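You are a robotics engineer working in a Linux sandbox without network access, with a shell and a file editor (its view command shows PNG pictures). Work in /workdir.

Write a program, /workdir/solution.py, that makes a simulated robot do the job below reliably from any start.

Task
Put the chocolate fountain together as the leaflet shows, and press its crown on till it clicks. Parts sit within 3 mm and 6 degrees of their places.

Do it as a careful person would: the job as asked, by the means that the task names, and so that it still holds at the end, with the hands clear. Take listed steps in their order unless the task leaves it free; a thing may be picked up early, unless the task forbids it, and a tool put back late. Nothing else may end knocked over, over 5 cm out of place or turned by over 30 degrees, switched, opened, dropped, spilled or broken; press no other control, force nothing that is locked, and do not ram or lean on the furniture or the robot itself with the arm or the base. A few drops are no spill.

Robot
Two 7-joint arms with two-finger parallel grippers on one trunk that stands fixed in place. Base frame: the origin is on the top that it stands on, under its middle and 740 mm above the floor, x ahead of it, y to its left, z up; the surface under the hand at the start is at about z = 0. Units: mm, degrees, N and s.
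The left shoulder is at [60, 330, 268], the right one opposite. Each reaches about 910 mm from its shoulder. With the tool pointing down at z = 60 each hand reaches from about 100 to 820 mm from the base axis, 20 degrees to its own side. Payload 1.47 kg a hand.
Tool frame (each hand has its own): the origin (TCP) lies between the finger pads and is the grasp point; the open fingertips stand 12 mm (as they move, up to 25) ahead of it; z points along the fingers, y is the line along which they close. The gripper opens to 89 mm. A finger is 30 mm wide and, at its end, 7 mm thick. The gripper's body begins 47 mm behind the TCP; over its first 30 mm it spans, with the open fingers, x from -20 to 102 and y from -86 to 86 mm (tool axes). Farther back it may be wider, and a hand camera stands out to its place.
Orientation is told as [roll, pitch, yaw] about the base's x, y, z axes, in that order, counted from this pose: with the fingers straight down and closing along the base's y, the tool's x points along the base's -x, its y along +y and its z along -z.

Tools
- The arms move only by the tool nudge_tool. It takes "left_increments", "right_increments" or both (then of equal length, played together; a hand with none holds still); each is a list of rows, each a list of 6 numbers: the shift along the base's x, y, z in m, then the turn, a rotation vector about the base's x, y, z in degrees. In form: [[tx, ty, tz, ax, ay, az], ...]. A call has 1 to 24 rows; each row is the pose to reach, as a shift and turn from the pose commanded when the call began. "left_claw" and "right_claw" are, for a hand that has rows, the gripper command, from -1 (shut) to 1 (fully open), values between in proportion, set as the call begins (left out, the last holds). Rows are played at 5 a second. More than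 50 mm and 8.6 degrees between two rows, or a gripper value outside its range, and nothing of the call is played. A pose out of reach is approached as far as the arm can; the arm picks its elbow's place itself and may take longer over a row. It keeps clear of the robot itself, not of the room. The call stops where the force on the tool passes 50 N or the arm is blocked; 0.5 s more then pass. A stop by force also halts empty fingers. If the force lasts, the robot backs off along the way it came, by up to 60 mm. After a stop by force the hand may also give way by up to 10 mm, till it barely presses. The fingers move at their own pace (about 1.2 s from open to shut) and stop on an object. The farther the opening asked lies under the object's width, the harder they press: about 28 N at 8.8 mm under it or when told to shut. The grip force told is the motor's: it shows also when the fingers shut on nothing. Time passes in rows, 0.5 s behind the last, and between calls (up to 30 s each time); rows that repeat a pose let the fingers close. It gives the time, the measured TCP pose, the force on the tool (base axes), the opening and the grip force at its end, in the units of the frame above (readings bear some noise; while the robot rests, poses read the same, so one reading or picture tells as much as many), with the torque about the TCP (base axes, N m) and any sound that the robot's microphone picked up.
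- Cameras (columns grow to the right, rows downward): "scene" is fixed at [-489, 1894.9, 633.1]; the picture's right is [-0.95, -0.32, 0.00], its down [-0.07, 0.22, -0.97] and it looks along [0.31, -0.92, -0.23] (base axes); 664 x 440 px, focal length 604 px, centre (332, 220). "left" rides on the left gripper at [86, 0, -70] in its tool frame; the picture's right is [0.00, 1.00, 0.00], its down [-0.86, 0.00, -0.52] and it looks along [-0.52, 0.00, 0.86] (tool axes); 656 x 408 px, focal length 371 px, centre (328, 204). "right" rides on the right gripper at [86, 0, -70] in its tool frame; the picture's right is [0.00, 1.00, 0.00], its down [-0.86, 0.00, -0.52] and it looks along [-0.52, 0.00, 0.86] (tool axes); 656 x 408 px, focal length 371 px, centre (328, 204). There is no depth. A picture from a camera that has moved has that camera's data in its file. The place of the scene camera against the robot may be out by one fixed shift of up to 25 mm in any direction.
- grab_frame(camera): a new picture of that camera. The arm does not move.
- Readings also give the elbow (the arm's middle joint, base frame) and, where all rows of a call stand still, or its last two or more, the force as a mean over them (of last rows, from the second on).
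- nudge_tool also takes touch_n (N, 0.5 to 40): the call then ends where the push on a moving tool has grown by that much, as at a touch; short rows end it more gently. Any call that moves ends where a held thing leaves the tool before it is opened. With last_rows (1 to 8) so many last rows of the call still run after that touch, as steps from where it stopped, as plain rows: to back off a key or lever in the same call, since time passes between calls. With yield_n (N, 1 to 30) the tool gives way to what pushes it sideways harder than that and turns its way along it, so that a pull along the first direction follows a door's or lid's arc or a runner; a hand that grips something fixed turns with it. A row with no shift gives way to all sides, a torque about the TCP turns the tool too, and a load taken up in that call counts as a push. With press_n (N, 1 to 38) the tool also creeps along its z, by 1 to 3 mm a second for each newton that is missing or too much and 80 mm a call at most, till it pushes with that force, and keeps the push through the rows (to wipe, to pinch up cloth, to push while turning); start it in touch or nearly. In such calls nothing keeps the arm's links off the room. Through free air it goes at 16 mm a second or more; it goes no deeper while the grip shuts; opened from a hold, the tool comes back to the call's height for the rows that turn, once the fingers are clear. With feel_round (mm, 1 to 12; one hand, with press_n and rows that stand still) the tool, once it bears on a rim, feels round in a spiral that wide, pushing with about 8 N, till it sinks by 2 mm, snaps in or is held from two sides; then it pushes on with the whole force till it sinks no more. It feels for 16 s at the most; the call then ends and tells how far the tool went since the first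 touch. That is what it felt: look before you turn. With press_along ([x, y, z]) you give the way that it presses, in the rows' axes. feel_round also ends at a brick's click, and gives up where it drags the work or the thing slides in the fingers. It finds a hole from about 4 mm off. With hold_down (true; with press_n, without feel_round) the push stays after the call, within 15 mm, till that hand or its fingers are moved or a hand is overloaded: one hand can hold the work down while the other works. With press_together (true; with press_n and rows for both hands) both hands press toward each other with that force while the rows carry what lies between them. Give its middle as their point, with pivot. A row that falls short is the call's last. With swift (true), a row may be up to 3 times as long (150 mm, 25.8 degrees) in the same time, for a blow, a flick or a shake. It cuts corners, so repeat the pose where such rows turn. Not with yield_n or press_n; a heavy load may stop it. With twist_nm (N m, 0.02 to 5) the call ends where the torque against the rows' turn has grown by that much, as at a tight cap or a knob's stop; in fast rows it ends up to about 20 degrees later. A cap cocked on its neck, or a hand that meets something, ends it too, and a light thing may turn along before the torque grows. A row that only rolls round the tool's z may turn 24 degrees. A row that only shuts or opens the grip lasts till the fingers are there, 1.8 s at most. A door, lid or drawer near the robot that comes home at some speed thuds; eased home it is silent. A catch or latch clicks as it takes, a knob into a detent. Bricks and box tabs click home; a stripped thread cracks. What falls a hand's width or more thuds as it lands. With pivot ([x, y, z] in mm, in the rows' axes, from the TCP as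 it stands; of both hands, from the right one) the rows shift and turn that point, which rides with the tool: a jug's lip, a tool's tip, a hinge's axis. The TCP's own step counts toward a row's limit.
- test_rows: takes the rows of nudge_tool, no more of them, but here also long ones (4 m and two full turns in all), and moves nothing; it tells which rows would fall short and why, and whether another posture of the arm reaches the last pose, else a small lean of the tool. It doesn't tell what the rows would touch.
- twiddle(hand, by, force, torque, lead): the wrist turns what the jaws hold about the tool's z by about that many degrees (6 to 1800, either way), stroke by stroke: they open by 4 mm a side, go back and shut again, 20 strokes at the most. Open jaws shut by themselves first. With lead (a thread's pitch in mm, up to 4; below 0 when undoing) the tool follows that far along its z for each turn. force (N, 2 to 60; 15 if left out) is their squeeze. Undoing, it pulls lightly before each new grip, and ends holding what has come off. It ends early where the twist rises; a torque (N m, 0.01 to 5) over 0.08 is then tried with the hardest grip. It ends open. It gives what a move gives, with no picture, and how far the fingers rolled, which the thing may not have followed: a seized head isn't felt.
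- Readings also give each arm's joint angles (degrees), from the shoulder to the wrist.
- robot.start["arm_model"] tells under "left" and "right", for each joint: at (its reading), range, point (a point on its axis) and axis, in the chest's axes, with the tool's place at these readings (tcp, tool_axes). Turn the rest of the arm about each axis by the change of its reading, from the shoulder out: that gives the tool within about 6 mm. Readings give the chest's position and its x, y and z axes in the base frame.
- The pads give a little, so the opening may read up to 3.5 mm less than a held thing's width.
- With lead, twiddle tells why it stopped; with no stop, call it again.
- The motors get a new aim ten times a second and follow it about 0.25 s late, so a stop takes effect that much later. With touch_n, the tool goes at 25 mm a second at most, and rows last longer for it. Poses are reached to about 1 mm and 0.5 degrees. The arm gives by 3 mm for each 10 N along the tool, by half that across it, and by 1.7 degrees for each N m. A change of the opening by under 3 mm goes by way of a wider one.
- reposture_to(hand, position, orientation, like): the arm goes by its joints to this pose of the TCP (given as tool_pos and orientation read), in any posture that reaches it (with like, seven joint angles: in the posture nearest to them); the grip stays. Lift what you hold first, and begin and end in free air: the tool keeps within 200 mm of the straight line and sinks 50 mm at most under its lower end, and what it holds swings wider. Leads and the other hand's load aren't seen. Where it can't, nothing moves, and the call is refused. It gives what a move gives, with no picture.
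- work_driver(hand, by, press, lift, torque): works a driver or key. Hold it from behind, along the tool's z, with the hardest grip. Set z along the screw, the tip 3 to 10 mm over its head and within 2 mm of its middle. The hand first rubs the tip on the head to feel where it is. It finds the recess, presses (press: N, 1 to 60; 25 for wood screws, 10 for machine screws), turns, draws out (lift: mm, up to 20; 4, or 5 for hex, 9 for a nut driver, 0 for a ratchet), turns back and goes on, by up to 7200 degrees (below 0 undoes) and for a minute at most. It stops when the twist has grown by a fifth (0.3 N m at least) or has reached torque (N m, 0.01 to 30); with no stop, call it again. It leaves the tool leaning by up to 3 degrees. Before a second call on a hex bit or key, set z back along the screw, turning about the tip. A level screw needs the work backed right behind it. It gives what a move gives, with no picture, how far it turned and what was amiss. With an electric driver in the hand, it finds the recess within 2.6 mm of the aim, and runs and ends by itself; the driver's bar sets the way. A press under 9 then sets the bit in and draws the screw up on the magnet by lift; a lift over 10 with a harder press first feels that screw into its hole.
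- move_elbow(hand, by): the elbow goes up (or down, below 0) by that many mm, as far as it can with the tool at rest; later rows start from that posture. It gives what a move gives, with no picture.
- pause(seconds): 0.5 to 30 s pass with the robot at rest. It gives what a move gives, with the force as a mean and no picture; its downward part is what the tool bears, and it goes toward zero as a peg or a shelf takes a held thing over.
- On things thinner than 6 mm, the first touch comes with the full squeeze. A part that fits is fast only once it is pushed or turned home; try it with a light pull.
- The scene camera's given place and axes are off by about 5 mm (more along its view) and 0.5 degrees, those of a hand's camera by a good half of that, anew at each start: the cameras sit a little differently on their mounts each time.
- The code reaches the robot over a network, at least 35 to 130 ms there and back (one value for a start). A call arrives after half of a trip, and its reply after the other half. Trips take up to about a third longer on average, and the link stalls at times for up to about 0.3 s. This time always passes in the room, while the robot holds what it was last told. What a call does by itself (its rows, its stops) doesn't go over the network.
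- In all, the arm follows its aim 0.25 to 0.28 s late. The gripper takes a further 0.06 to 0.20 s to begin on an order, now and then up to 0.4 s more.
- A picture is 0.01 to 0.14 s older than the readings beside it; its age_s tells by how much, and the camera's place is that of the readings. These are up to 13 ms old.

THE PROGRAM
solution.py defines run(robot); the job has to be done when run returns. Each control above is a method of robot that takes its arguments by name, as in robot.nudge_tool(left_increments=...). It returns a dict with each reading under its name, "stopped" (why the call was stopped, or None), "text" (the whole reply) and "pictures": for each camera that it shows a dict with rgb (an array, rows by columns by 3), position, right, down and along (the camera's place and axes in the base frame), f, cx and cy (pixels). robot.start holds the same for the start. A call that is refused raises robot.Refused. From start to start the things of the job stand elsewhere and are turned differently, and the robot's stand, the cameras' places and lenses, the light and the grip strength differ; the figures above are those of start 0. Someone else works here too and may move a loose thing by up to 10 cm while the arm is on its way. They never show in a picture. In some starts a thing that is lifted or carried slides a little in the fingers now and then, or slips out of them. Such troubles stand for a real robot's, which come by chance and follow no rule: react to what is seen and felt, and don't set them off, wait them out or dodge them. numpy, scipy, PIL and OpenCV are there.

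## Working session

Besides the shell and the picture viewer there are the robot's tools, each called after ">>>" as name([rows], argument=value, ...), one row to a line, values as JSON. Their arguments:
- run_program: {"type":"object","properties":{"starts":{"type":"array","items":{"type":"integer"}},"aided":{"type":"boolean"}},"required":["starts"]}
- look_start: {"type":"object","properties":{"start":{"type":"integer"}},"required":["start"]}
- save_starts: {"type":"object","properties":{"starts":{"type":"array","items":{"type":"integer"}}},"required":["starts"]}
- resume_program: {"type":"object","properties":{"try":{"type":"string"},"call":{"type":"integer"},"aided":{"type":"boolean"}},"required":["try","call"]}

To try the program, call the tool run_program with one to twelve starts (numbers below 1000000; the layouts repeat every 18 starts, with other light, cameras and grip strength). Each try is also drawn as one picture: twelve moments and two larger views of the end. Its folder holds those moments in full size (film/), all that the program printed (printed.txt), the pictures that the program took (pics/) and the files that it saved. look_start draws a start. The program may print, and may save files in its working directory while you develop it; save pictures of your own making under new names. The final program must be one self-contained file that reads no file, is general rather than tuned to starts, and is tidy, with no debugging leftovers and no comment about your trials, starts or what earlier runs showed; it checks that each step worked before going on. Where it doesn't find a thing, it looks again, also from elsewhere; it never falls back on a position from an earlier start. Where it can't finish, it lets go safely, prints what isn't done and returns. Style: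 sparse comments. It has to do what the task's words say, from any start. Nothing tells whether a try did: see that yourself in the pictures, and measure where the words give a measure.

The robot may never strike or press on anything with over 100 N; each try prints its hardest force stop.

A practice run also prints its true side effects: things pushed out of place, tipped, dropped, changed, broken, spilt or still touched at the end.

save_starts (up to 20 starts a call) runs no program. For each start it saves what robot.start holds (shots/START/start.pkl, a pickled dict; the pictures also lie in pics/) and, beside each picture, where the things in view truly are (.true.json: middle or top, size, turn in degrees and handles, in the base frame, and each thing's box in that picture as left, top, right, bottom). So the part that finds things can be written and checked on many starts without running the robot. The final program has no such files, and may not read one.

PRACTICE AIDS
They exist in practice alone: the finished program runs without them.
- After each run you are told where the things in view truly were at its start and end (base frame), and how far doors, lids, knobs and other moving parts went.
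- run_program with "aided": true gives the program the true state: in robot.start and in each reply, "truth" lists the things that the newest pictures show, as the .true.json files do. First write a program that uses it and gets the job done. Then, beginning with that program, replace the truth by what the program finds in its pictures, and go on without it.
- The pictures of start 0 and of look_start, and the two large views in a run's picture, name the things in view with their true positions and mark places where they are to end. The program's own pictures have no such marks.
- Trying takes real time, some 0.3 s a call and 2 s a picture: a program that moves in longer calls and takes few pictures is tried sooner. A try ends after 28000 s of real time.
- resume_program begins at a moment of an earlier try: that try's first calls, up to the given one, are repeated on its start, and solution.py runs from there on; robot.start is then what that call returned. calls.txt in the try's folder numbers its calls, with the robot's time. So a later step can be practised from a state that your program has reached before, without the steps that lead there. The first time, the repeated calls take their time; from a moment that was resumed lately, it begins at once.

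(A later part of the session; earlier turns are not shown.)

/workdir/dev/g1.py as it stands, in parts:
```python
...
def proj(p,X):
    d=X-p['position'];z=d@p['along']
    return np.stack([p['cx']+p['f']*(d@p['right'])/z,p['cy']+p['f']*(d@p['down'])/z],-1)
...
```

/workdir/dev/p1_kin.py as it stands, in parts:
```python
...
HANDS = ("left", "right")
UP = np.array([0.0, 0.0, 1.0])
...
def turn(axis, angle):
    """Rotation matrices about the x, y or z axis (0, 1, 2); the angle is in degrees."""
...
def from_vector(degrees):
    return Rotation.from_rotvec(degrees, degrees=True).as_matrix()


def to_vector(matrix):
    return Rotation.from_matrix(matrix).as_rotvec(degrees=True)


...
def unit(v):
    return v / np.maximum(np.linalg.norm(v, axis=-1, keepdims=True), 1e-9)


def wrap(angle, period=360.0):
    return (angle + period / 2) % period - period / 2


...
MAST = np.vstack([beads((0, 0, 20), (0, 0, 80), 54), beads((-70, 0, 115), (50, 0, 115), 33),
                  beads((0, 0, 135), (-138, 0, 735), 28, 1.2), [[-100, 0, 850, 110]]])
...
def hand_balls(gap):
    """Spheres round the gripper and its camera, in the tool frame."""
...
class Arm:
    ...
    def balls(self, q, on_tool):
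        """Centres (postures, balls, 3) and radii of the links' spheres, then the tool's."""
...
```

View /workdir/pics/b.png

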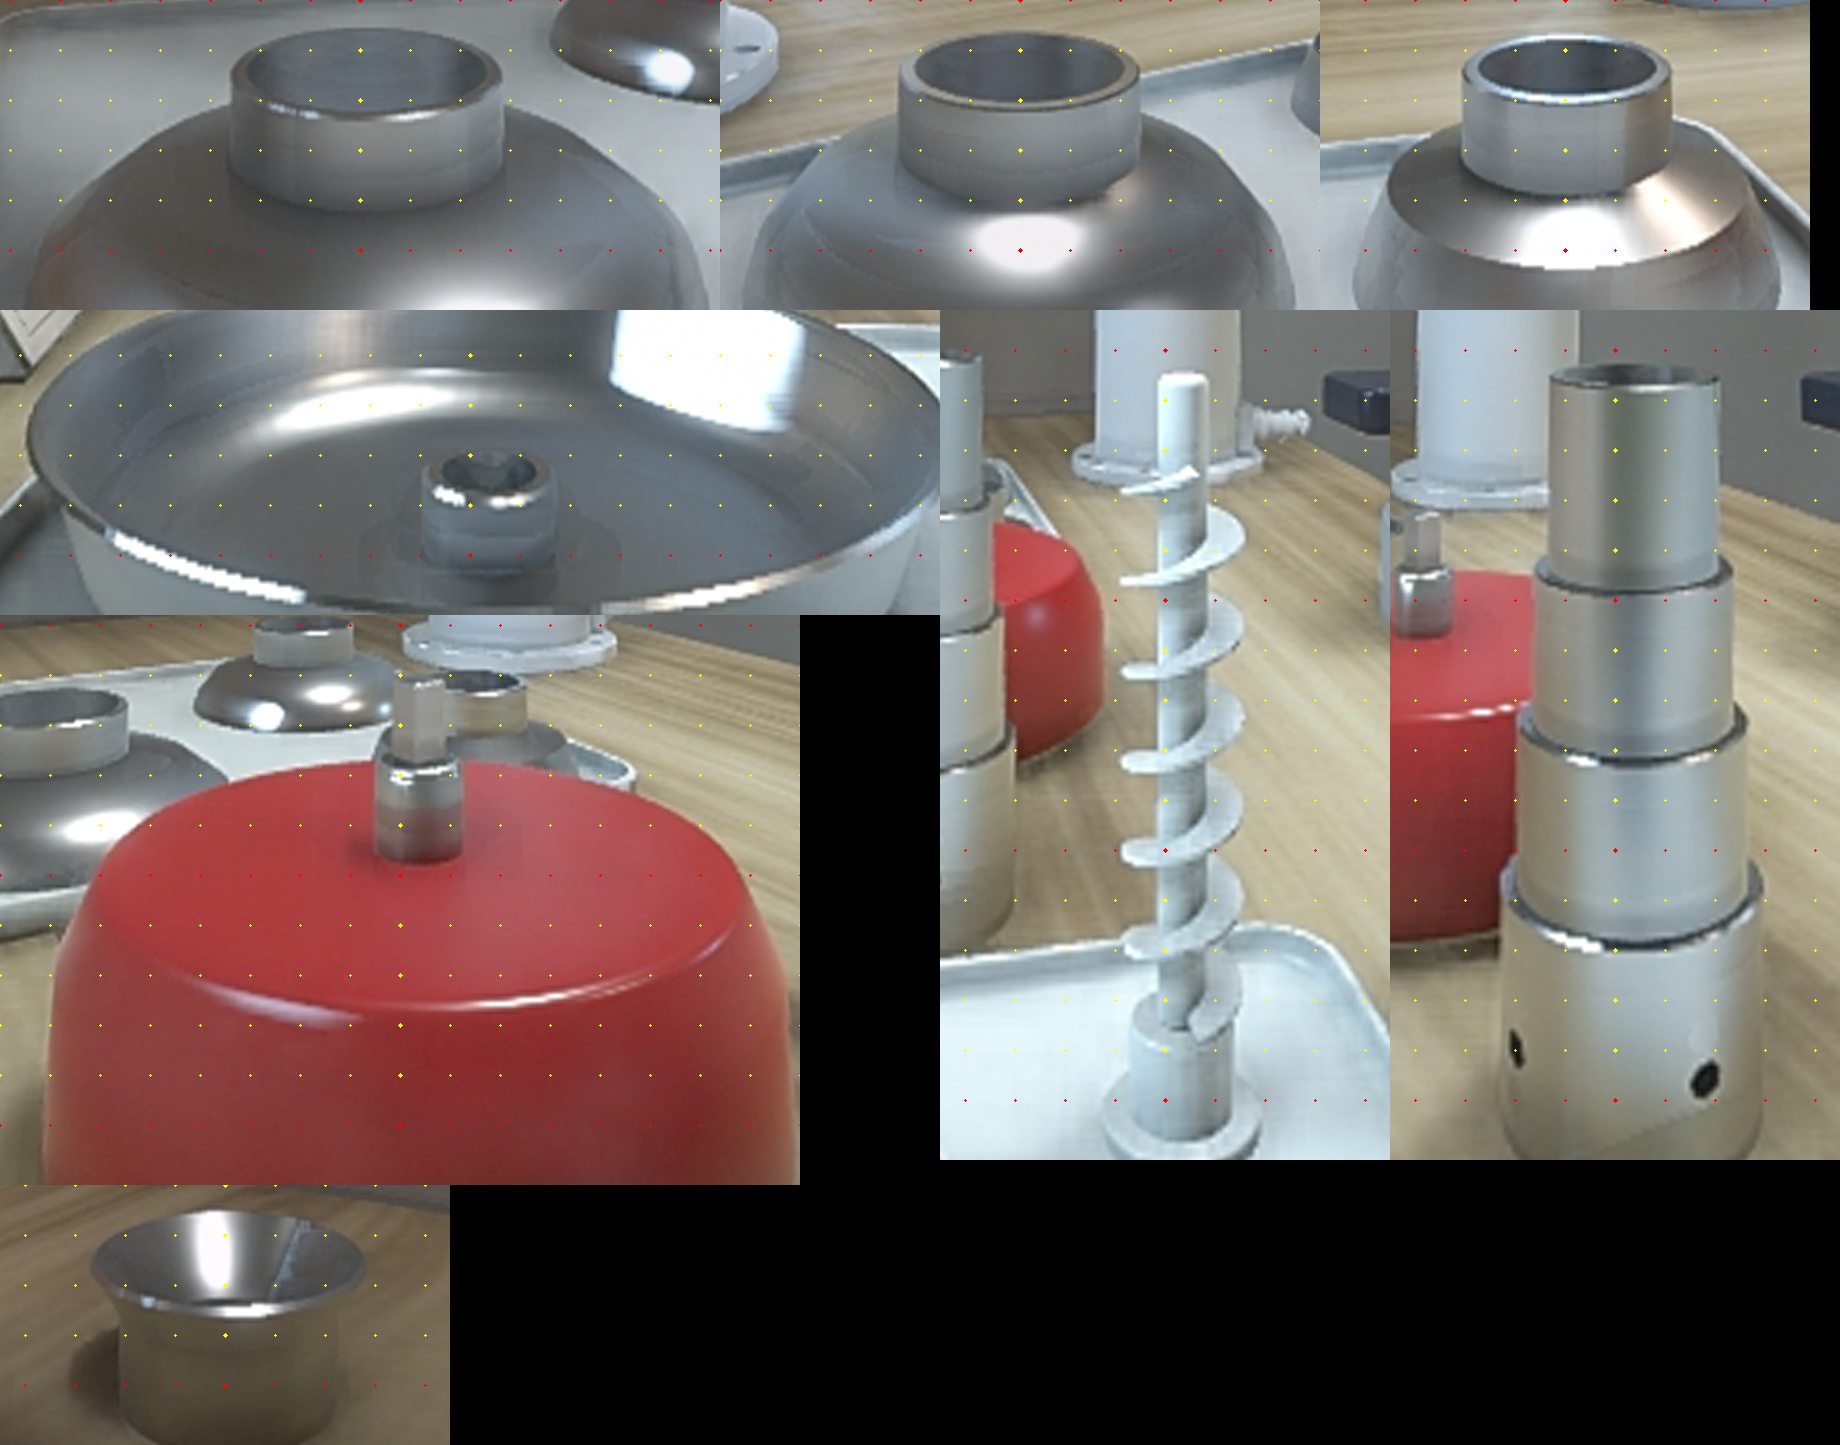

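```bash
cd /workdir; python3 - <<'E'
import pickle,glob
for R in ('runs/003_start1','runs/006_start10'):
    L=[pickle.load(open(f,'rb'))|{'f':f} for f in glob.glob(R+'/*.pkl')]
    L.sort(key=lambda p:p['read']['time'])
    prev=None
    for p in L:
        c=p['truth']['fountain base']['centre']
        if c!=prev or len(L)<20 or 25<p['read']['time']<45: print(p['f'],p['read']['time'],c,p['read']['left_tool_pos'],p['read']['right_tool_pos'])
        prev=c
E
```

```text
runs/003_start1/leaf0.pkl 3.9 [311.0, 64.0, 45.0] [450.3, 84.8, 323.3] [319.3, -275.4, 376.4]
runs/003_start1/leaf_105.pkl 5.4 [311.0, 64.0, 45.0] [551.7, 189.4, 282.0] [319.3, -275.4, 376.4]
runs/003_start1/leaf_-105.pkl 8.0 [311.0, 64.0, 45.0] [549.5, -19.9, 281.6] [319.3, -275.4, 376.4]
runs/003_start1/base0.pkl 12.1 [311.0, 64.0, 45.0] [292.5, 64.4, 179.9] [319.3, -275.4, 376.4]
runs/003_start1/base1.pkl 13.2 [322.0, 46.0, 45.0] [324.7, 64.5, 131.1] [319.3, -275.4, 376.4]
runs/003_start1/basin.pkl 17.9 [339.0, 18.0, 45.0] [323.7, 315.3, 169.0] [319.2, -275.4, 376.4]
runs/003_start1/auger.pkl 22.6 [339.0, 18.0, 45.0] [172.7, 239.4, 253.8] [319.3, -275.4, 376.4]
runs/003_start1/column.pkl 27.6 [339.0, 18.0, 45.0] [183.7, 498.9, 245.3] [319.3, -275.4, 376.4]
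runs/003_start1/large_tier.pkl 32.7 [339.0, 18.0, 45.0] [349.7, 329.8, 328.9] [401.1, -169.9, 107.1]
runs/003_start1/medium_tier.pkl 35.5 [339.0, 18.0, 45.0] [349.7, 329.9, 328.8] [275.7, -266.2, 109.3]
runs/003_start1/small_tier.pkl 39.4 [339.0, 18.0, 45.0] [349.7, 329.9, 328.9] [262.1, -144.9, 108.3]
runs/003_start1/fountain_crown.pkl 42.8 [339.0, 18.0, 45.0] [349.7, 330.0, 328.8] [407.9, -404.9, 97.8]
runs/006_start10/001_grip.pkl 10.7 [258.0, 43.0, 45.0] [399.6, 122.7, 382.1] [400.3, -100.3, 250.3]
runs/006_start10/009_large.pkl 31.3 [258.0, 43.0, 45.0] [330.3, 480.2, 350.2] [372.3, -177.1, 125.4]
runs/006_start10/010_large.pkl 34.8 [258.0, 43.0, 45.0] [330.2, 480.2, 350.2] [372.3, -155.5, 125.9]
runs/006_start10/011_large.pkl 38.0 [258.0, 43.0, 45.0] [330.2, 480.2, 350.2] [375.5, -202.0, 118.5]
runs/006_start10/012_large.pkl 40.4 [258.0, 43.0, 45.0] [330.2, 480.3, 350.2] [306.8, -106.6, 133.9]
runs/006_start10/013_large.pkl 42.4 [258.0, 43.0, 45.0] [330.2, 480.4, 350.2] [393.1, -65.7, 112.7]
runs/006_start10/050_base.pkl 148.3 [341.0, 40.0, 45.0] [354.8, 69.1, 166.8] [380.9, -279.1, 349.4]
```

```bash
cd /workdir; cat > dev/p3_vis.py <<'E'


# ------------------------------------------------------------------- parts

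class Shape:
    """A solid of revolution: its section as (r, z) corners, and the rims that show as edges."""

    CELL = 0.25

    def __init__(self, section, rims, flight=None):
        self.section = np.array(section, float)
        self.rims = np.array(rims, float)
        self.flight = flight
        self.radius, self.height = self.section.max(0)
        solid = np.zeros((int(self.height / self.CELL) + 20, int(self.radius / self.CELL) + 20), "u1")
        cv2.fillPoly(solid, [np.round(self.section / self.CELL).astype("i4") + [0, 8]], 1)
        self.solid = cv2.erode(solid, np.ones((3, 3), "u1")).astype(bool)

    def hides(self, points, eye, skip=0.0):
        """Which points this body hides from the eye, all in its own frame."""
        ray = unit(eye - points)
        middle = ((UP * self.height / 2 - points) * ray).sum(1)
        size = np.hypot(self.radius, self.height / 2)
        run = middle[:, None] + np.arange(-size, size, 1.0)
        at = points[:, None] + run[..., None] * ray[:, None]
        col = (np.hypot(at[..., 0], at[..., 1]) / self.CELL + 0.5).astype(int)
        row = (at[..., 2] / self.CELL + 8.5).astype(int)
        rows, cols = self.solid.shape
        inside = self.solid[np.clip(row, 0, rows - 1), np.minimum(col, cols - 1)]
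        return (inside & (run > skip)).any(1)

    def edges(self, eye, spacing):
        """Points and tangents of the edges that the eye sees, in the body's frame."""
        points, tangents = [], []
        for r, z in self.rims:
            a = np.linspace(0, 2 * np.pi, max(12, int(2 * np.pi * r / spacing)), endpoint=False)
            points.append(np.c_[r * np.cos(a), r * np.sin(a), np.full(len(a), z)])
            tangents.append(np.c_[-np.sin(a), np.cos(a), 0 * a])
        for p, q in zip(self.section[:-1], self.section[1:]):
            (dr, dz), length = q - p, np.linalg.norm(q - p)
            if dz < 3 or length < 6:
                continue
            r, z = np.linspace(p, q, max(2, int(length / spacing)) + 2)[1:-1].T
            graze = (r[0] + dr / dz * (eye[2] - z[0])) / max(np.hypot(*eye[:2]), 1e-6)
            if abs(graze) < 0.9:
                for a in np.arctan2(eye[1], eye[0]) + np.arccos(graze) * np.array([1, -1]):
                    points.append(np.c_[r * np.cos(a), r * np.sin(a), z])
                    tangents.append(np.tile([dr * np.cos(a), dr * np.sin(a), dz], (len(r), 1)))
        if self.flight:
            r, pitch, low, high = self.flight
            z = np.arange(low, high, spacing * pitch / (2 * np.pi * r))
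            a = 2 * np.pi * (z - high) / pitch
            points.append(np.c_[r * np.cos(a), r * np.sin(a), z])
            tangents.append(np.c_[-np.sin(a), np.cos(a), np.full(len(z), pitch / (2 * np.pi * r))])
        points, tangents = np.vstack(points), unit(np.vstack(tangents))
        seen = ~self.hides(points, eye, 0.8)
        if self.flight:
            seen &= ~self.flight_hides(points, eye)
        return points[seen], tangents[seen]

    def flight_hides(self, points, eye):
        r, pitch, low, high = self.flight
        at = points[:, None] + np.arange(2, 120, 0.7)[:, None] * unit(eye - points)[:, None]
        over = wrap(at[..., 2] - high - np.arctan2(at[..., 1], at[..., 0]) * pitch / (2 * np.pi), pitch)
        return ((np.abs(over) < 1) & (np.hypot(at[..., 0], at[..., 1]) < r - 0.6)
                & (at[..., 2] > low) & (at[..., 2] < high)).any(1)


def tier_shape(radius, collar, knee, crease=()):
    bore = collar - 3.4
    return Shape([(radius - 2, 0), (radius, 0), knee, (collar, 21), (collar, 38), (bore, 38),
                  (bore, 20), (knee[0] - 2, knee[1] - 2)],
                 [(radius, 0), (collar, 38), (bore, 38), (bore, 20), *crease])


SHAPES = {
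    "base": Shape([(0, 0), (70, 0), (72, 5), (72, 38), (66, 58), (9, 58), (9, 75), (7, 76), (4, 76),
                   (4, 90), (0, 90)], [(66, 58), (70, 0), (9, 58), (8.5, 76)]),
    "basin": Shape([(9.5, 0), (62, 0), (76, 10), (86, 37), (84, 37), (74, 11), (61, 3), (13, 3),
                    (13, 17), (9.5, 17)], [(86, 37), (13, 17), (9.5, 17)]),
    "auger": Shape([(0, 0), (10, 0), (10, 18), (4.75, 18), (4.75, 146), (0, 146)],
                   [(4.5, 146), (10, 18), (10, 0)], flight=(12, 18, 22, 126)),
    "column": Shape([(14, 0), (26, 0), (26, 44), (23, 44), (23, 76), (20, 76), (20, 108), (17, 108),
                     (17, 146), (14, 146)],
                    [(17, 146), (14, 146), (20, 108), (23, 76), (26, 44), (26, 0)]),
    "large tier": tier_shape(64, 27.3, (54, 12)),
    "medium tier": tier_shape(52, 24.3, (45, 12)),
    "small tier": tier_shape(41, 21.3, (36, 14), [(36, 14)]),
    "crown": Shape([(17.5, 0), (21.5, 0), (21.5, 18), (27, 28), (26, 28), (13, 18), (13, 16),
                    (17.5, 16)], [(27, 28), (13, 18), (21.5, 0)]),
}


class Body:
    """A part somewhere: the middle of its foot, and its axes."""

    def __init__(self, name, place, axes=None):
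        self.name, self.shape = name, SHAPES[name]
        self.place = np.array(place, float)
        self.axes = np.eye(3) if axes is None else axes

    def local(self, points):
        return (points - self.place) @ self.axes

    def moved(self, shift=0.0, spin=(0, 0, 0)):
        return Body(self.name, self.place + shift, from_vector(spin) @ self.axes)

    @property
    def tilt(self):
        return np.degrees(np.arccos(np.clip(self.axes[2, 2], -1, 1)))


# ------------------------------------------------------------------ seeing

def sample(image, uv):
    flat = uv.reshape(-1, 2).astype("f4")
    grid = np.resize(flat, (len(flat) // 1024 + 1, 1024, 2))
    out = cv2.remap(image, grid, None, cv2.INTER_LINEAR)
    return out.reshape(-1, *image.shape[2:])[:len(flat)].reshape(uv.shape[:-1] + image.shape[2:])


class Shot:
    """A picture. The mount is that camera's correction: a shift and a turn in its own axes."""

    def __init__(self, picture, mount, robot_balls):
        self.rgb = np.asarray(picture["rgb"])
        self.told_place = np.array(picture["position"], float)
        self.told_axes = Rotation.from_matrix(
            np.array([picture["right"], picture["down"], picture["along"]]).T).as_matrix()
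        self.focal, self.centre = picture["f"], np.array([picture["cx"], picture["cy"]]) - 0.5
        self.mount, self.robot_balls = mount, robot_balls
        self.tone = cv2.GaussianBlur(np.log(self.rgb.astype("f4") + 25), None, 0.7)
        gx, gy = (cv2.Sobel(self.tone, cv2.CV_32F, *d) / 8 for d in ((1, 0), (0, 1)))
        xx, yy, xy = (gx * gx).mean(2), (gy * gy).mean(2), (gx * gy).mean(2)
        self.grain = max(np.sqrt(np.median(xx + yy)), 0.004)
        # Edge directions as doubled angles, about one long on a clear edge.
        self.field = np.dstack([xx - yy, 2 * xy]) / (xx + yy + (2.5 * self.grain) ** 2)[..., None]
        self.field = self.field.astype("f4")

    def camera(self, mount=None):
        mount = self.mount if mount is None else mount
        return (self.told_place + self.told_axes @ mount[:3],
                self.told_axes @ from_vector(mount[3:]))

    def project(self, points, mount=None):
        eye, axes = self.camera(mount)
        p = (points - eye) @ axes
        return self.centre + self.focal * p[..., :2] / np.maximum(p[..., 2:], 1e-3)

    def shows(self, points):
        """Which points lie in the picture and are not behind the robot."""
        eye = self.camera()[0]
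        uv = self.project(points)
        seen = ((uv > 3) & (uv < np.array(self.rgb.shape[1::-1]) - 4)).all(-1)
        offset, radius = self.robot_balls[:, :3] - eye, self.robot_balls[:, 3]
        room = (offset ** 2).sum(1) - radius ** 2
        near = (room > 0) & (offset @ self.told_axes[:, 2] > 20)
        ray = points[seen] - eye
        along = unit(ray) @ offset[near].T
        seen[seen] = ~((along > np.sqrt(room[near]))
                       & (along < np.linalg.norm(ray, axis=1)[:, None] + radius[near])).any(1)
        return seen

    def scale(self, point):
        """Millimetres per pixel at a point."""
        return np.linalg.norm(point - self.told_place) / self.focal

    def outline(self, body, others=(), pixels=4.0):
        """The body's visible edge points in its own frame, and their normals in the picture."""
        eye = self.camera()[0]
        spacing = pixels * self.scale(body.place + body.axes[:, 2] * body.shape.height / 2)
        points, tangents = body.shape.edges(body.local(eye), spacing)
        world = body.place + points @ body.axes.T
        seen = self.shows(world)
        for other in others:
            ray, middle = unit(world - eye), other.place + other.axes[:, 2] * other.shape.height / 2
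            near = seen & (np.linalg.norm(np.cross(ray, middle - eye), axis=1)
                           < np.hypot(other.shape.radius, other.shape.height / 2))
            if other.name != body.name and near.any():
                seen[near] = ~other.shape.hides(other.local(world[near]), other.local(eye))
        along = unit(self.project(world + tangents @ body.axes.T * 0.2) - self.project(world))
        return points[seen], along[seen, ::-1] * [-1, 1]

    def agreement(self, uv, normals):
        """How well edges at these pixels run as the normals say, from -1 to 1."""
        doubled = np.stack([normals[:, 0] ** 2 - normals[:, 1] ** 2, 2 * normals.prod(1)], -1)
        return (sample(self.field, uv) * doubled).sum(-1)

    def trace(self, uv, normals, reach):
        """Offsets along the normals to the nearest good edges, and the edges' weights."""
        offsets = np.arange(-reach - 1, reach + 1.01, 0.5)
        line = uv[:, None] + offsets[:, None] * normals[:, None]
        along = normals[:, None, ::-1] * [-1, 1]
        tone = sum(sample(self.tone, line + k * along) for k in (-1.5, 0, 1.5)) / 3
        step = np.sqrt(((tone[:, 2:] - tone[:, :-2]) ** 2).mean(2))
        peak = (step[:, 1:-1] >= step[:, 2:]) & (step[:, 1:-1] >= step[:, :-2])
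        merit = peak * np.sqrt(step[:, 1:-1]) * np.exp(-(offsets[2:-2] / reach) ** 2)
        best, rows = merit.argmax(1), np.arange(len(uv))
        a, b, c = (step[rows, best + k] for k in range(3))
        offset = offsets[best + 2] + 0.25 * (a - c) / np.minimum(a - 2 * b + c, -1e-9)
        fitting = np.maximum(self.agreement(uv + offset[:, None] * normals, normals), 0)
        return offset, (merit.max(1) > 0) * fitting


def search(shots, body, others=(), reach=10.0, step=1.0):
    """The body shifted level to where its edges agree best with the pictures."""
    line = np.arange(-reach, reach + step / 2, step)
    shifts = np.array([(x, y, 0) for x in line for y in line])
    total = np.zeros(len(shifts))
    for shot in shots:
        points, normals = shot.outline(body, others, 5.0)
        if len(points):
            uv = shot.project(body.place + points @ body.axes.T + shifts[:, None])
            total += shot.agreement(uv, normals).sum(1)
    return body.moved(shifts[total.argmax()])


class Tracing:
    """The edges of one body as found in one picture."""

    def __init__(self, shot, body, others, reach):
        self.shot = shot
        self.points, self.normals = shot.outline(body, others)
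        uv = shot.project(body.place + self.points @ body.axes.T)
        offset, self.weights = (shot.trace(uv, self.normals, reach) if len(uv)
                                else (np.zeros(0), np.zeros(0)))
        self.found = (uv * self.normals).sum(1) + offset

    def misses(self, body, mount=None):
        uv = self.shot.project(body.place + self.points @ body.axes.T, mount)
        return (uv * self.normals).sum(1) - self.found

    def residuals(self, body, mount=None):
        miss = self.misses(body, mount) / 0.5
        return np.sqrt(self.weights) * np.sign(miss) * np.sqrt(np.log1p(miss ** 2))

    def support(self, body):
        return (self.weights * np.exp(-(self.misses(body) / 1.2) ** 2)).sum()


def fit(shots, body, others=(), freedom=((1, 0, 0, 0, 0, 0), (0, 1, 0, 0, 0, 0)), pivot=0.0,
        reaches=(3.0, 2.0, 1.5)):
    """Fits a body to pictures. Each row of freedom is a shift (mm) and turn (degrees) about the
    point pivot mm up its axis. Returns the body, the share of its edges found and their count."""
    freedom = np.array(freedom, float)

    def shifted(x):
        twist = x @ freedom
        lever = body.axes[:, 2] * pivot
        return body.moved(twist[:3] + lever - from_vector(twist[3:]) @ lever, twist[3:])

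    x = np.zeros(len(freedom))
    for reach in reaches:
        tracings = [Tracing(shot, shifted(x), others, reach) for shot in shots]
        count = sum(len(t.points) for t in tracings)
        if count < 12:
            return body, 0.0, count
        x = least_squares(lambda v: np.concatenate([t.residuals(shifted(v)) for t in tracings]
                                                   + [v / 10]), x, max_nfev=12, diff_step=None).x
    return shifted(x), sum(t.support(shifted(x)) for t in tracings) / count, count
E
cat > dev/vt.py <<'E'
import pickle,glob,sys,time,json,os
for _f in ('p1_kin','p2_plan','p3_vis'): exec(open(f'/workdir/dev/{_f}.py').read())
np.set_printoptions(precision=2,suppress=True,linewidth=170)
ST=pickle.load(open('/workdir/shots/0/start.pkl','rb')); ARMS={h:Arm(h,ST) for h in HANDS}
def rballs(rd):
    out=[MAST]
    for h in HANDS:
        c,r=ARMS[h].balls(np.array(rd[h+'_joint angles']),hand_balls(rd[h+'_finger_gap'])); out.append(np.c_[c[0],r])
    return np.vstack(out)
def bodies(truth):
    B={}
    for n in SHAPES:
        for k,t in truth.items():
            if n in k and 'tray' not in k: B[n]=Body(n,[*t['centre'][:2],t['foot_top_z'][0]],turn(2,t['yaw']))
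    return B
def load(f,mounts):
    p=pickle.load(open(f,'rb')); s=Shot(p,mounts[p['cam']],rballs(p['read'])); s.p=p; s.f=os.path.basename(f); return s
def draw(s,Bs,sc=2,crop=None):
    im=cv2.resize(np.ascontiguousarray(s.rgb[...,::-1]),None,fx=sc,fy=sc,interpolation=cv2.INTER_CUBIC)
    for b in Bs:
        t=Tracing(s,b,Bs,2.0)
        uv=s.project(b.place+t.points@b.axes.T)
        for (u,v),w,m in zip(uv,t.weights,t.misses(b)):
            cv2.circle(im,(int(((u+.5)*sc-.5)*16),int(((v+.5)*sc-.5)*16)),14,(0,255,0) if w>.4 and abs(m)<1 else (0,0,255),-1,cv2.LINE_AA,4)
    im=im[::-1,::-1]
    if crop: im=im[int((204-crop)*sc):int((204+crop)*sc),int((328-crop)*sc):int((328+crop)*sc)]
    return np.ascontiguousarray(im)
def sheet(ims,cols,out='/workdir/pics/b.png'):
    ims=list(ims)
    while len(ims)%cols: ims.append(ims[0]*0)
    cv2.imwrite(out,np.vstack([np.hstack(ims[i:i+cols]) for i in range(0,len(ims),cols)]))
E
cat > dev/t2.py <<'E'
exec(open('dev/vt.py').read())
M={h:np.zeros(6) for h in HANDS}
ims=[]
for f in sorted(glob.glob('runs/006_start10/0*.pkl'))[8:]:
    s=load(f,M); B=bodies(s.p['truth']); n=[k for k in B if s.f[4:-4] in k][0]
    t=time.time(); b=B[n]
    if n=='auger':
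        r=[fit([s],search([s],b.moved(0,(0,0,a)),B.values(),6),B.values(),np.eye(6)[[0,1,5]]*[[1],[1],[10]]) for a in range(0,360,30)]
        b,q,c=max(r,key=lambda x:x[1]); print(to_vector(b.axes@B[n].axes.T))
    else: b,q,c=fit([s],search([s],b,B.values(),8),B.values())
    print(s.f,b.place-B[n].place,round(q,2),c,round(time.time()-t,2),round(s.grain,4))
    if int(s.f[:3]) in (9,12,19,22,25,27,32,35,37,40,42,45): ims.append(draw(s,[b],1.6,150))
sheet(ims,4)
E
python3 dev/t2.py
```

```text
009_large.pkl [0.17 0.17 0.  ] 0.47 382 0.03 0.0096
010_large.pkl [-1.42  1.52  0.  ] 0.37 392 0.03 0.0092
011_large.pkl [-0.13 -1.35  0.  ] 0.44 407 0.03 0.0084
012_large.pkl [-3.01  0.58  0.  ] 0.48 273 0.03 0.0084
013_large.pkl [0.17 3.52 0.  ] 0.57 251 0.03 0.0086
014_medium.pkl [ 0.47 -0.89  0.  ] 0.43 334 0.03 0.0093
015_medium.pkl [-0.89 -1.05  0.  ] 0.52 332 0.03 0.0074
016_medium.pkl [ 1.18 -1.13  0.  ] 0.38 384 0.03 0.0077
017_medium.pkl [ 2.13 -0.92  0.  ] 0.49 250 0.03 0.0081
018_medium.pkl [ 2.42 -2.2   0.  ] 0.6 227 0.03 0.0097
019_small.pkl [-0.03  0.74  0.  ] 0.49 359 0.03 0.0088
020_small.pkl [-0.93  0.07  0.  ] 0.48 361 0.03 0.008
021_small.pkl [ 0.47 -0.69  0.  ] 0.54 436 0.03 0.0082
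022_small.pkl [0.07 2.97 0.  ] 0.4 281 0.03 0.009
023_small.pkl [ 2.87 -0.76  0.  ] 0.47 268 0.03 0.0095
024_crown.pkl [-0.07  0.09  0.  ] 0.74 129 0.02 0.008
025_crown.pkl [-2.29  2.21  0.  ] 0.52 158 0.02 0.0075
026_crown.pkl [-1.92  2.7   0.  ] 0.47 146 0.02 0.007
027_base.pkl [ 3.   -6.84  0.  ] 0.26 283 0.03 0.009
028_base.pkl [1.54 6.93 0.  ] 0.25 284 0.03 0.0087
029_base.pkl [ 1.26 -2.95  0.  ] 0.3 198 0.03 0.009
030_base.pkl [-0.49 -0.09  0.  ] 0.29 274 0.03 0.01
031_base.pkl [ 0.38 -1.02  0.  ] 0.3 286 0.03 0.0109
032_basin.pkl [4.69 1.47 0.  ] 0.68 286 0.03 0.0095
033_basin.pkl [-1.81  3.38  0.  ] 0.68 286 0.02 0.0087
034_basin.pkl [-3.05  0.46  0.  ] 0.81 273 0.02 0.0086
035_basin.pkl [-2.5   2.94  0.  ] 0.66 264 0.03 0.0097
036_basin.pkl [-3.29  1.31  0.  ] 0.6 267 0.03 0.0096
[  0.     0.   -64.15]
037_auger.pkl [4.11 0.93 0.  ] 0.53 174 0.37 0.0096
[  0.     0.   -72.95]
038_auger.pkl [-2.17  2.55  0.  ] 0.58 172 0.37 0.0091
[  0.     0.   163.84]
039_auger.pkl [-2.84 -1.16  0.  ] 0.56 38 0.33 0.009
[  0.     0.   -54.91]
040_auger.pkl [-2.75  1.33  0.  ] 0.62 190 0.49 0.0099
[  0.     0.   -30.47]
041_auger.pkl [-2.55  1.78  0.  ] 0.62 197 0.4 0.0093
042_column.pkl [3.9  2.33 0.  ] 0.58 290 0.03 0.0107
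043_column.pkl [-2.37  2.28  0.  ] 0.61 290 0.03 0.0108
044_column.pkl [-3.29  3.07  0.  ] 0.5 143 0.02 0.0095
045_column.pkl [-2.12  2.28  0.  ] 0.56 258 0.03 0.0103
046_column.pkl [-2.2   2.13  0.  ] 0.51 260 0.03 0.0096
047_base.pkl [ 5.95 -6.24  0.  ] 0.23 283 0.04 0.0091
048_base.pkl [-3.64 -3.67  0.  ] 0.24 269 0.04 0.0091
049_base.pkl [-0.87 -1.5   0.  ] 0.24 197 0.03 0.0088
050_base.pkl [7.44 0.7  0.  ] 0.27 244 0.04 0.0099
051_base.pkl [4.91 4.03 0.  ] 0.2 289 0.03 0.0088
```

View /workdir/pics/b.png

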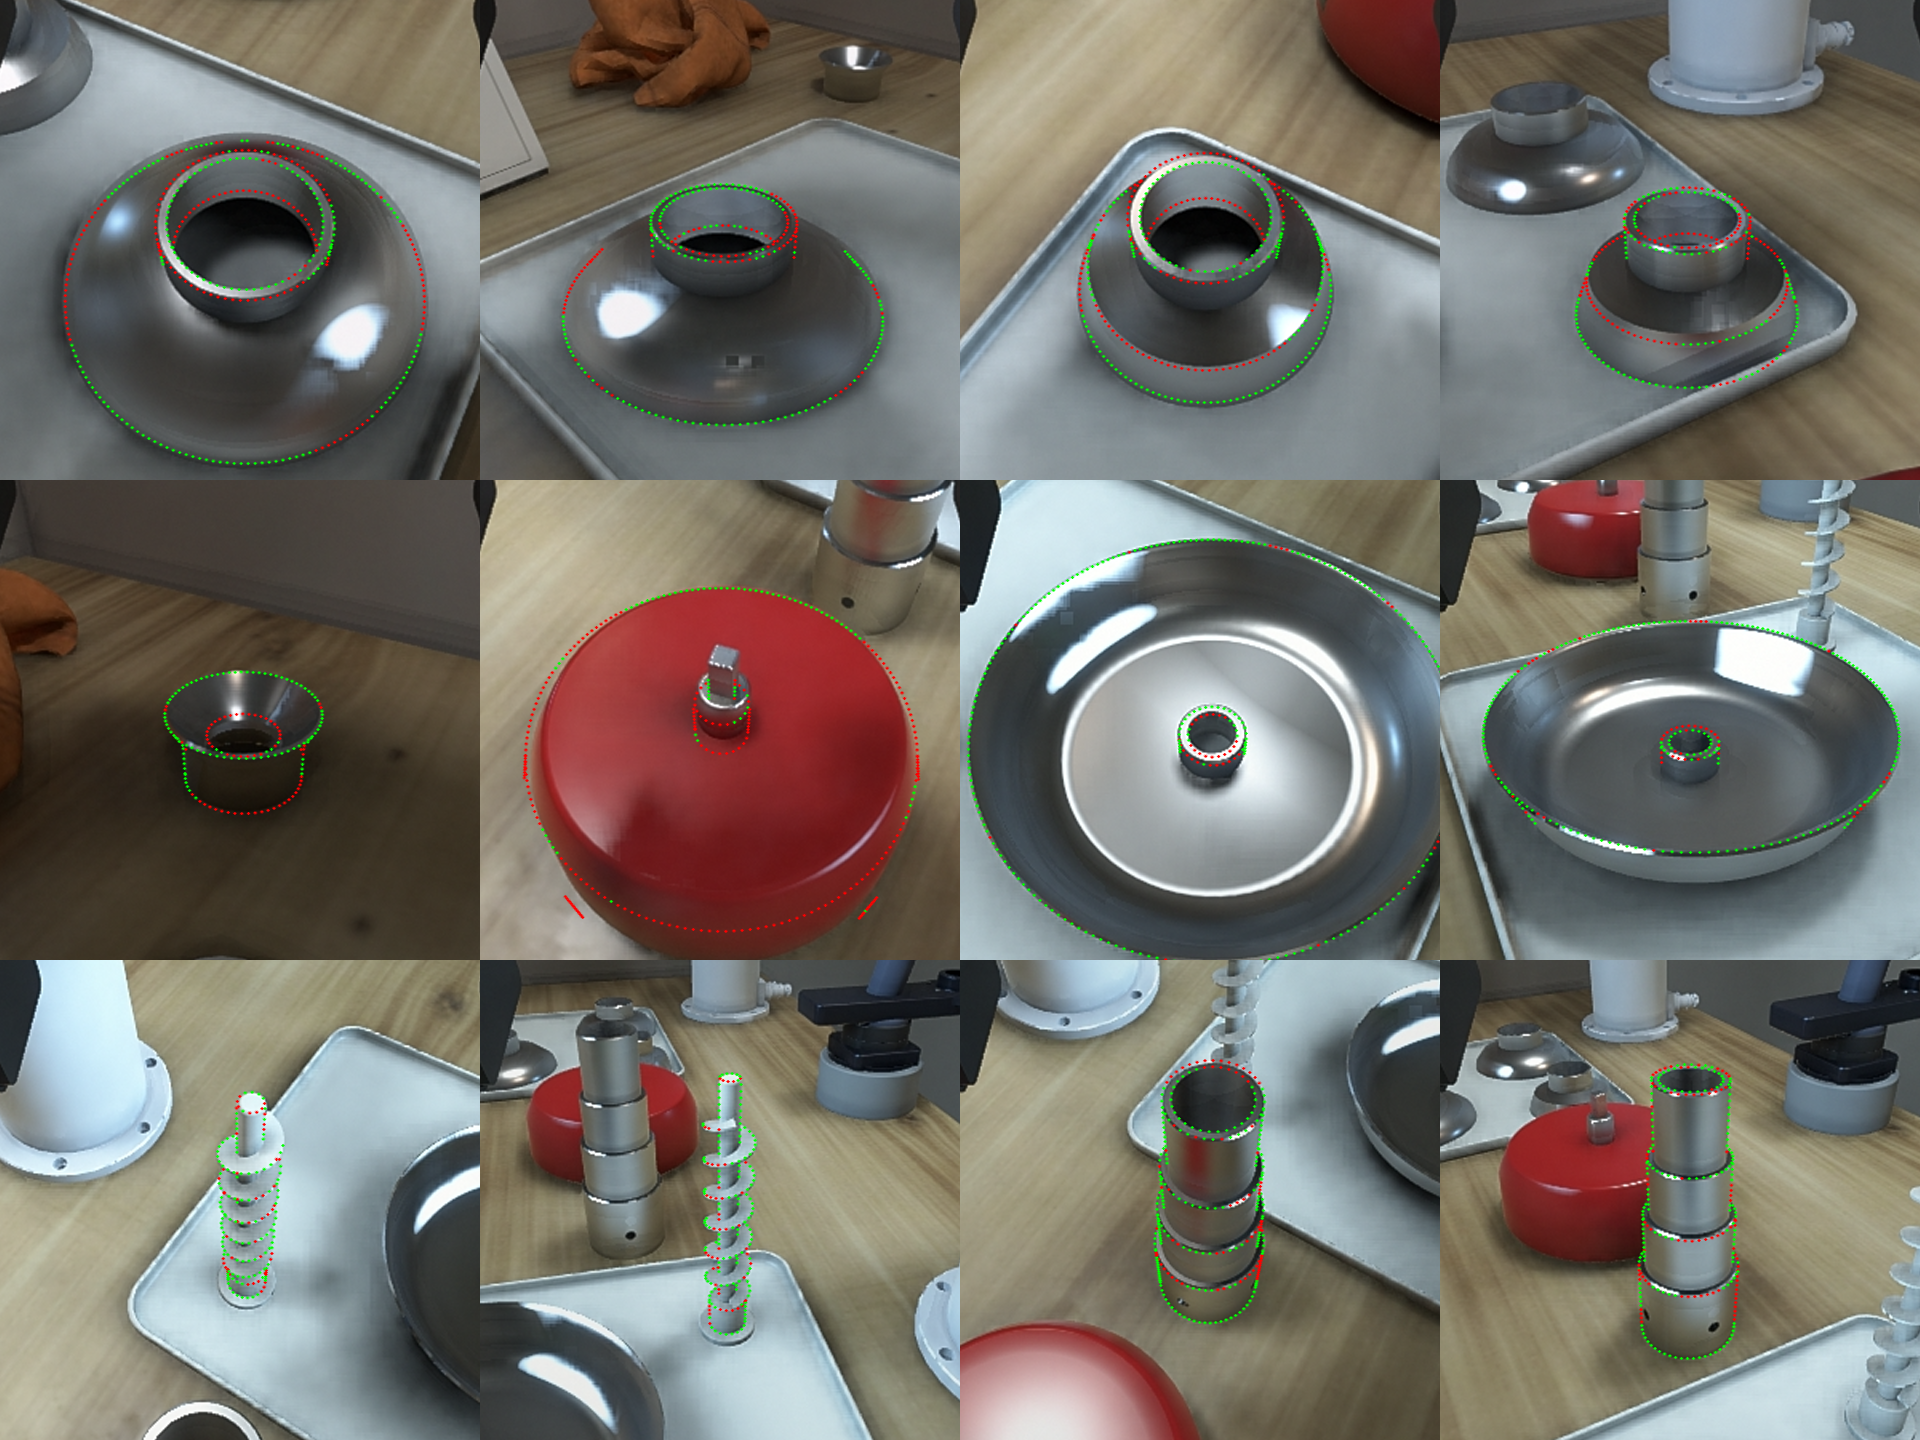

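```bash
cd /workdir; cat > dev/t3.py <<'E'
exec(open('dev/vt.py').read())
M={h:np.zeros(6) for h in HANDS}
S=[load(f,M) for f in sorted(glob.glob('runs/006_start10/0*.pkl'))[8:49]]
B=bodies(S[0].p['truth']);B0=dict(B)
B['auger']=B['auger'].moved(0,(0,0,-65))
names=[n for n in B if n not in (sys.argv[1:])]
def unpack(x): 
    return {h:x[6*i:6*i+6] for i,h in enumerate(HANDS)},{n:B[n].moved([*x[13+2*i:15+2*i],0],(0,0,x[12]*10 if n=='auger' else 0)) for i,n in enumerate(names)}
for it,reach in enumerate((6,5,4,3,2,1.5)):
    T=[(n,Tracing(s,B[n],B.values(),reach)) for s in S for n in names if s.shows((B[n].place+[0,0,20])[None]).all() and s.scale(B[n].place)<1.1]
    def res(x):
        m,b=unpack(x)
        return np.concatenate([t.residuals(b[n],m[t.shot.p['cam']]) if it>2 else t.misses(b[n],m[t.shot.p['cam']])*np.sqrt(t.weights) for n,t in T])
    r=least_squares(res,np.r_[M['left'],M['right'],np.zeros(1+2*len(names))]+1e-3,max_nfev=8,loss='soft_l1' if it<=2 else 'linear')
    m,b=unpack(r.x);B.update(b)
    for h in HANDS: M[h][:]=m[h]
    print(M,sum(t.support(B[n]) for n,t in T)/sum(len(t.points) for n,t in T))
for n in B: print(n,B[n].place-B0[n].place)
print(to_vector(B['auger'].axes@B0['auger'].axes.T))
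pickle.dump((M,{n:(b.place,b.axes) for n,b in B.items()}),open('dev/cal6.pkl','wb'))
ims=[]
for n,b in B.items():
    R,H=b.shape.radius+5,b.shape.height+5; st=0.25
    r,z=np.meshgrid(np.arange(2,R,st),np.arange(H,-5,-st)); acc=np.zeros(r.shape);k=0
    for s in S:
        if s.f[4:-4] not in n: continue
        k+=1
        for a in np.radians(np.arange(0,360,6)):
            P=b.place+np.dstack([r*np.cos(a),r*np.sin(a),z]); uv=s.project(P); d=unit(s.project(P+[-np.sin(a)*.2,np.cos(a)*.2,0])-uv)
            nn=d[...,::-1]*[-1,1]
            g=np.sqrt(((sample(s.tone,uv+nn*.6)-sample(s.tone,uv-nn*.6))**2).mean(-1)); acc+=np.sqrt(g)
    acc=(acc-acc.min())/(acc.max()-acc.min())
    from scipy.ndimage import maximum_filter
    pk=np.argwhere((acc==maximum_filter(acc,9))&(acc>.45)); pk=pk[np.argsort(-acc[pk[:,0],pk[:,1]])][:9]
    print(n,[(float(r[i,j]),float(z[i,j]),round(float(acc[i,j]),2)) for i,j in pk])
    im=cv2.applyColorMap((acc*255).astype('u1'),cv2.COLORMAP_INFERNO); im=cv2.resize(im,None,fx=1.5,fy=1.5)
    cv2.polylines(im,[np.c_[(b.shape.section[:,0]-2)*6,(H-b.shape.section[:,1])*6].astype('i4')],True,(255,255,0),1)
    ims.append(im)
def pack(ims,vert):
    if vert:
        w=max(i.shape[1] for i in ims);return np.vstack([np.pad(i,((0,4),(0,w-i.shape[1]),(0,0))) for i in ims])
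    h=max(i.shape[0] for i in ims);return np.hstack([np.pad(i,((0,h-i.shape[0]),(0,4),(0,0))) for i in ims])
cv2.imwrite('pics/b.png',pack([pack(ims[:2],1),ims[2],ims[3],pack(ims[4:7],1),ims[7]],0))
E
time python3 dev/t3.py base
```

```text
{'left': array([ 0.08,  0.05, -0.02, -0.07,  0.4 , -0.14]), 'right': array([ 0.01, -0.02,  0.21, -0.04,  0.16,  0.05])} 0.270508752023624
{'left': array([ 1.13,  0.83, -0.3 ,  0.08,  0.41, -0.3 ]), 'right': array([-0.07, -0.82,  1.51, -0.28,  0.22,  0.09])} 0.3714739773355857
{'left': array([ 2.24,  0.99, -0.33,  0.12,  0.27, -0.35]), 'right': array([ 0.02, -1.07,  2.16, -0.36,  0.21,  0.09])} 0.41867962387709257
{'left': array([ 3.  ,  0.79, -0.34,  0.09,  0.15, -0.35]), 'right': array([ 0.27, -1.19,  2.71, -0.42,  0.15,  0.1 ])} 0.4513058182771646
{'left': array([ 3.05,  0.63, -0.39,  0.06,  0.15, -0.36]), 'right': array([ 0.42, -1.25,  2.92, -0.45,  0.11,  0.09])} 0.47048533046689456
{'left': array([ 3.08,  0.57, -0.45,  0.05,  0.15, -0.35]), 'right': array([ 0.55, -1.29,  2.99, -0.47,  0.08,  0.09])} 0.4729654635058882
base [0. 0. 0.]
basin [0.55 0.73 0.  ]
auger [ 0.57 -0.2   0.  ]
column [ 0.51 -0.08  0.  ]
large tier [-0.73 -0.38  0.  ]
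medium tier [ 0.12 -1.21  0.  ]
small tier [-0.25 -0.14  0.  ]
crown [-0.99 -0.1   0.  ]
[  0.     0.   -54.05]
base [(7.5, 73.75, 1.0), (62.5, 54.75, 0.9), (4.25, 89.5, 0.88), (5.25, 69.5, 0.76), (7.5, 65.75, 0.69), (7.75, 54.25, 0.68), (6.25, 51.5, 0.65), (5.5, 54.5, 0.64), (6.75, 85.5, 0.6)]
basin [(9.5, 17.75, 1.0), (86.0, 37.0, 0.84), (86.75, 35.5, 0.83), (12.25, 17.75, 0.66), (12.5, 16.0, 0.65), (9.75, 12.0, 0.59), (9.75, 9.5, 0.56), (14.0, 7.5, 0.55), (13.25, 3.75, 0.54)]
auger [(4.75, 145.25, 1.0), (10.0, -0.5, 0.61), (5.5, 94.75, 0.6), (4.75, 123.5, 0.59), (5.5, 113.25, 0.58), (5.25, 96.75, 0.58), (5.0, 116.5, 0.58), (5.25, 106.5, 0.57), (2.75, 105.5, 0.56)]
column [(13.75, 146.0, 1.0), (16.25, 146.5, 0.8), (17.0, 145.25, 0.8), (23.0, 45.75, 0.76), (23.0, 43.0, 0.73), (25.5, 45.75, 0.7), (20.0, 107.75, 0.68), (22.75, 78.0, 0.66), (14.0, 142.75, 0.65)]
large tier [(26.5, 37.5, 1.0), (23.5, 37.75, 0.98), (24.25, 15.25, 0.92), (24.5, 40.5, 0.64), (62.5, 6.5, 0.6), (25.25, 18.75, 0.59), (26.75, 23.0, 0.58), (64.0, -1.25, 0.57), (29.0, 8.0, 0.57)]
medium tier [(20.5, 38.0, 1.0), (23.25, 38.0, 0.95), (20.25, 16.75, 0.93), (17.75, 41.25, 0.59), (18.5, 33.25, 0.58), (17.75, 39.75, 0.58), (52.0, -0.5, 0.56), (19.0, 29.25, 0.56), (18.25, 36.0, 0.55)]
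small tier [(17.5, 37.75, 1.0), (20.5, 37.25, 0.94), (34.75, 16.25, 0.91), (17.0, 17.5, 0.72), (41.0, -0.75, 0.57), (21.5, 24.5, 0.54), (16.75, 42.25, 0.53), (19.5, 41.5, 0.52), (15.75, 34.25, 0.51)]
crown [(13.5, 13.75, 1.0), (27.0, 27.5, 0.99), (13.0, 19.75, 0.94), (13.75, 11.75, 0.94), (13.75, 9.75, 0.93), (13.25, 17.75, 0.92), (13.0, 22.0, 0.91), (12.0, 32.25, 0.91), (2.5, 17.75, 0.89)]
real	0m28.224s
user	0m31.949s
sys	0m1.272s
```

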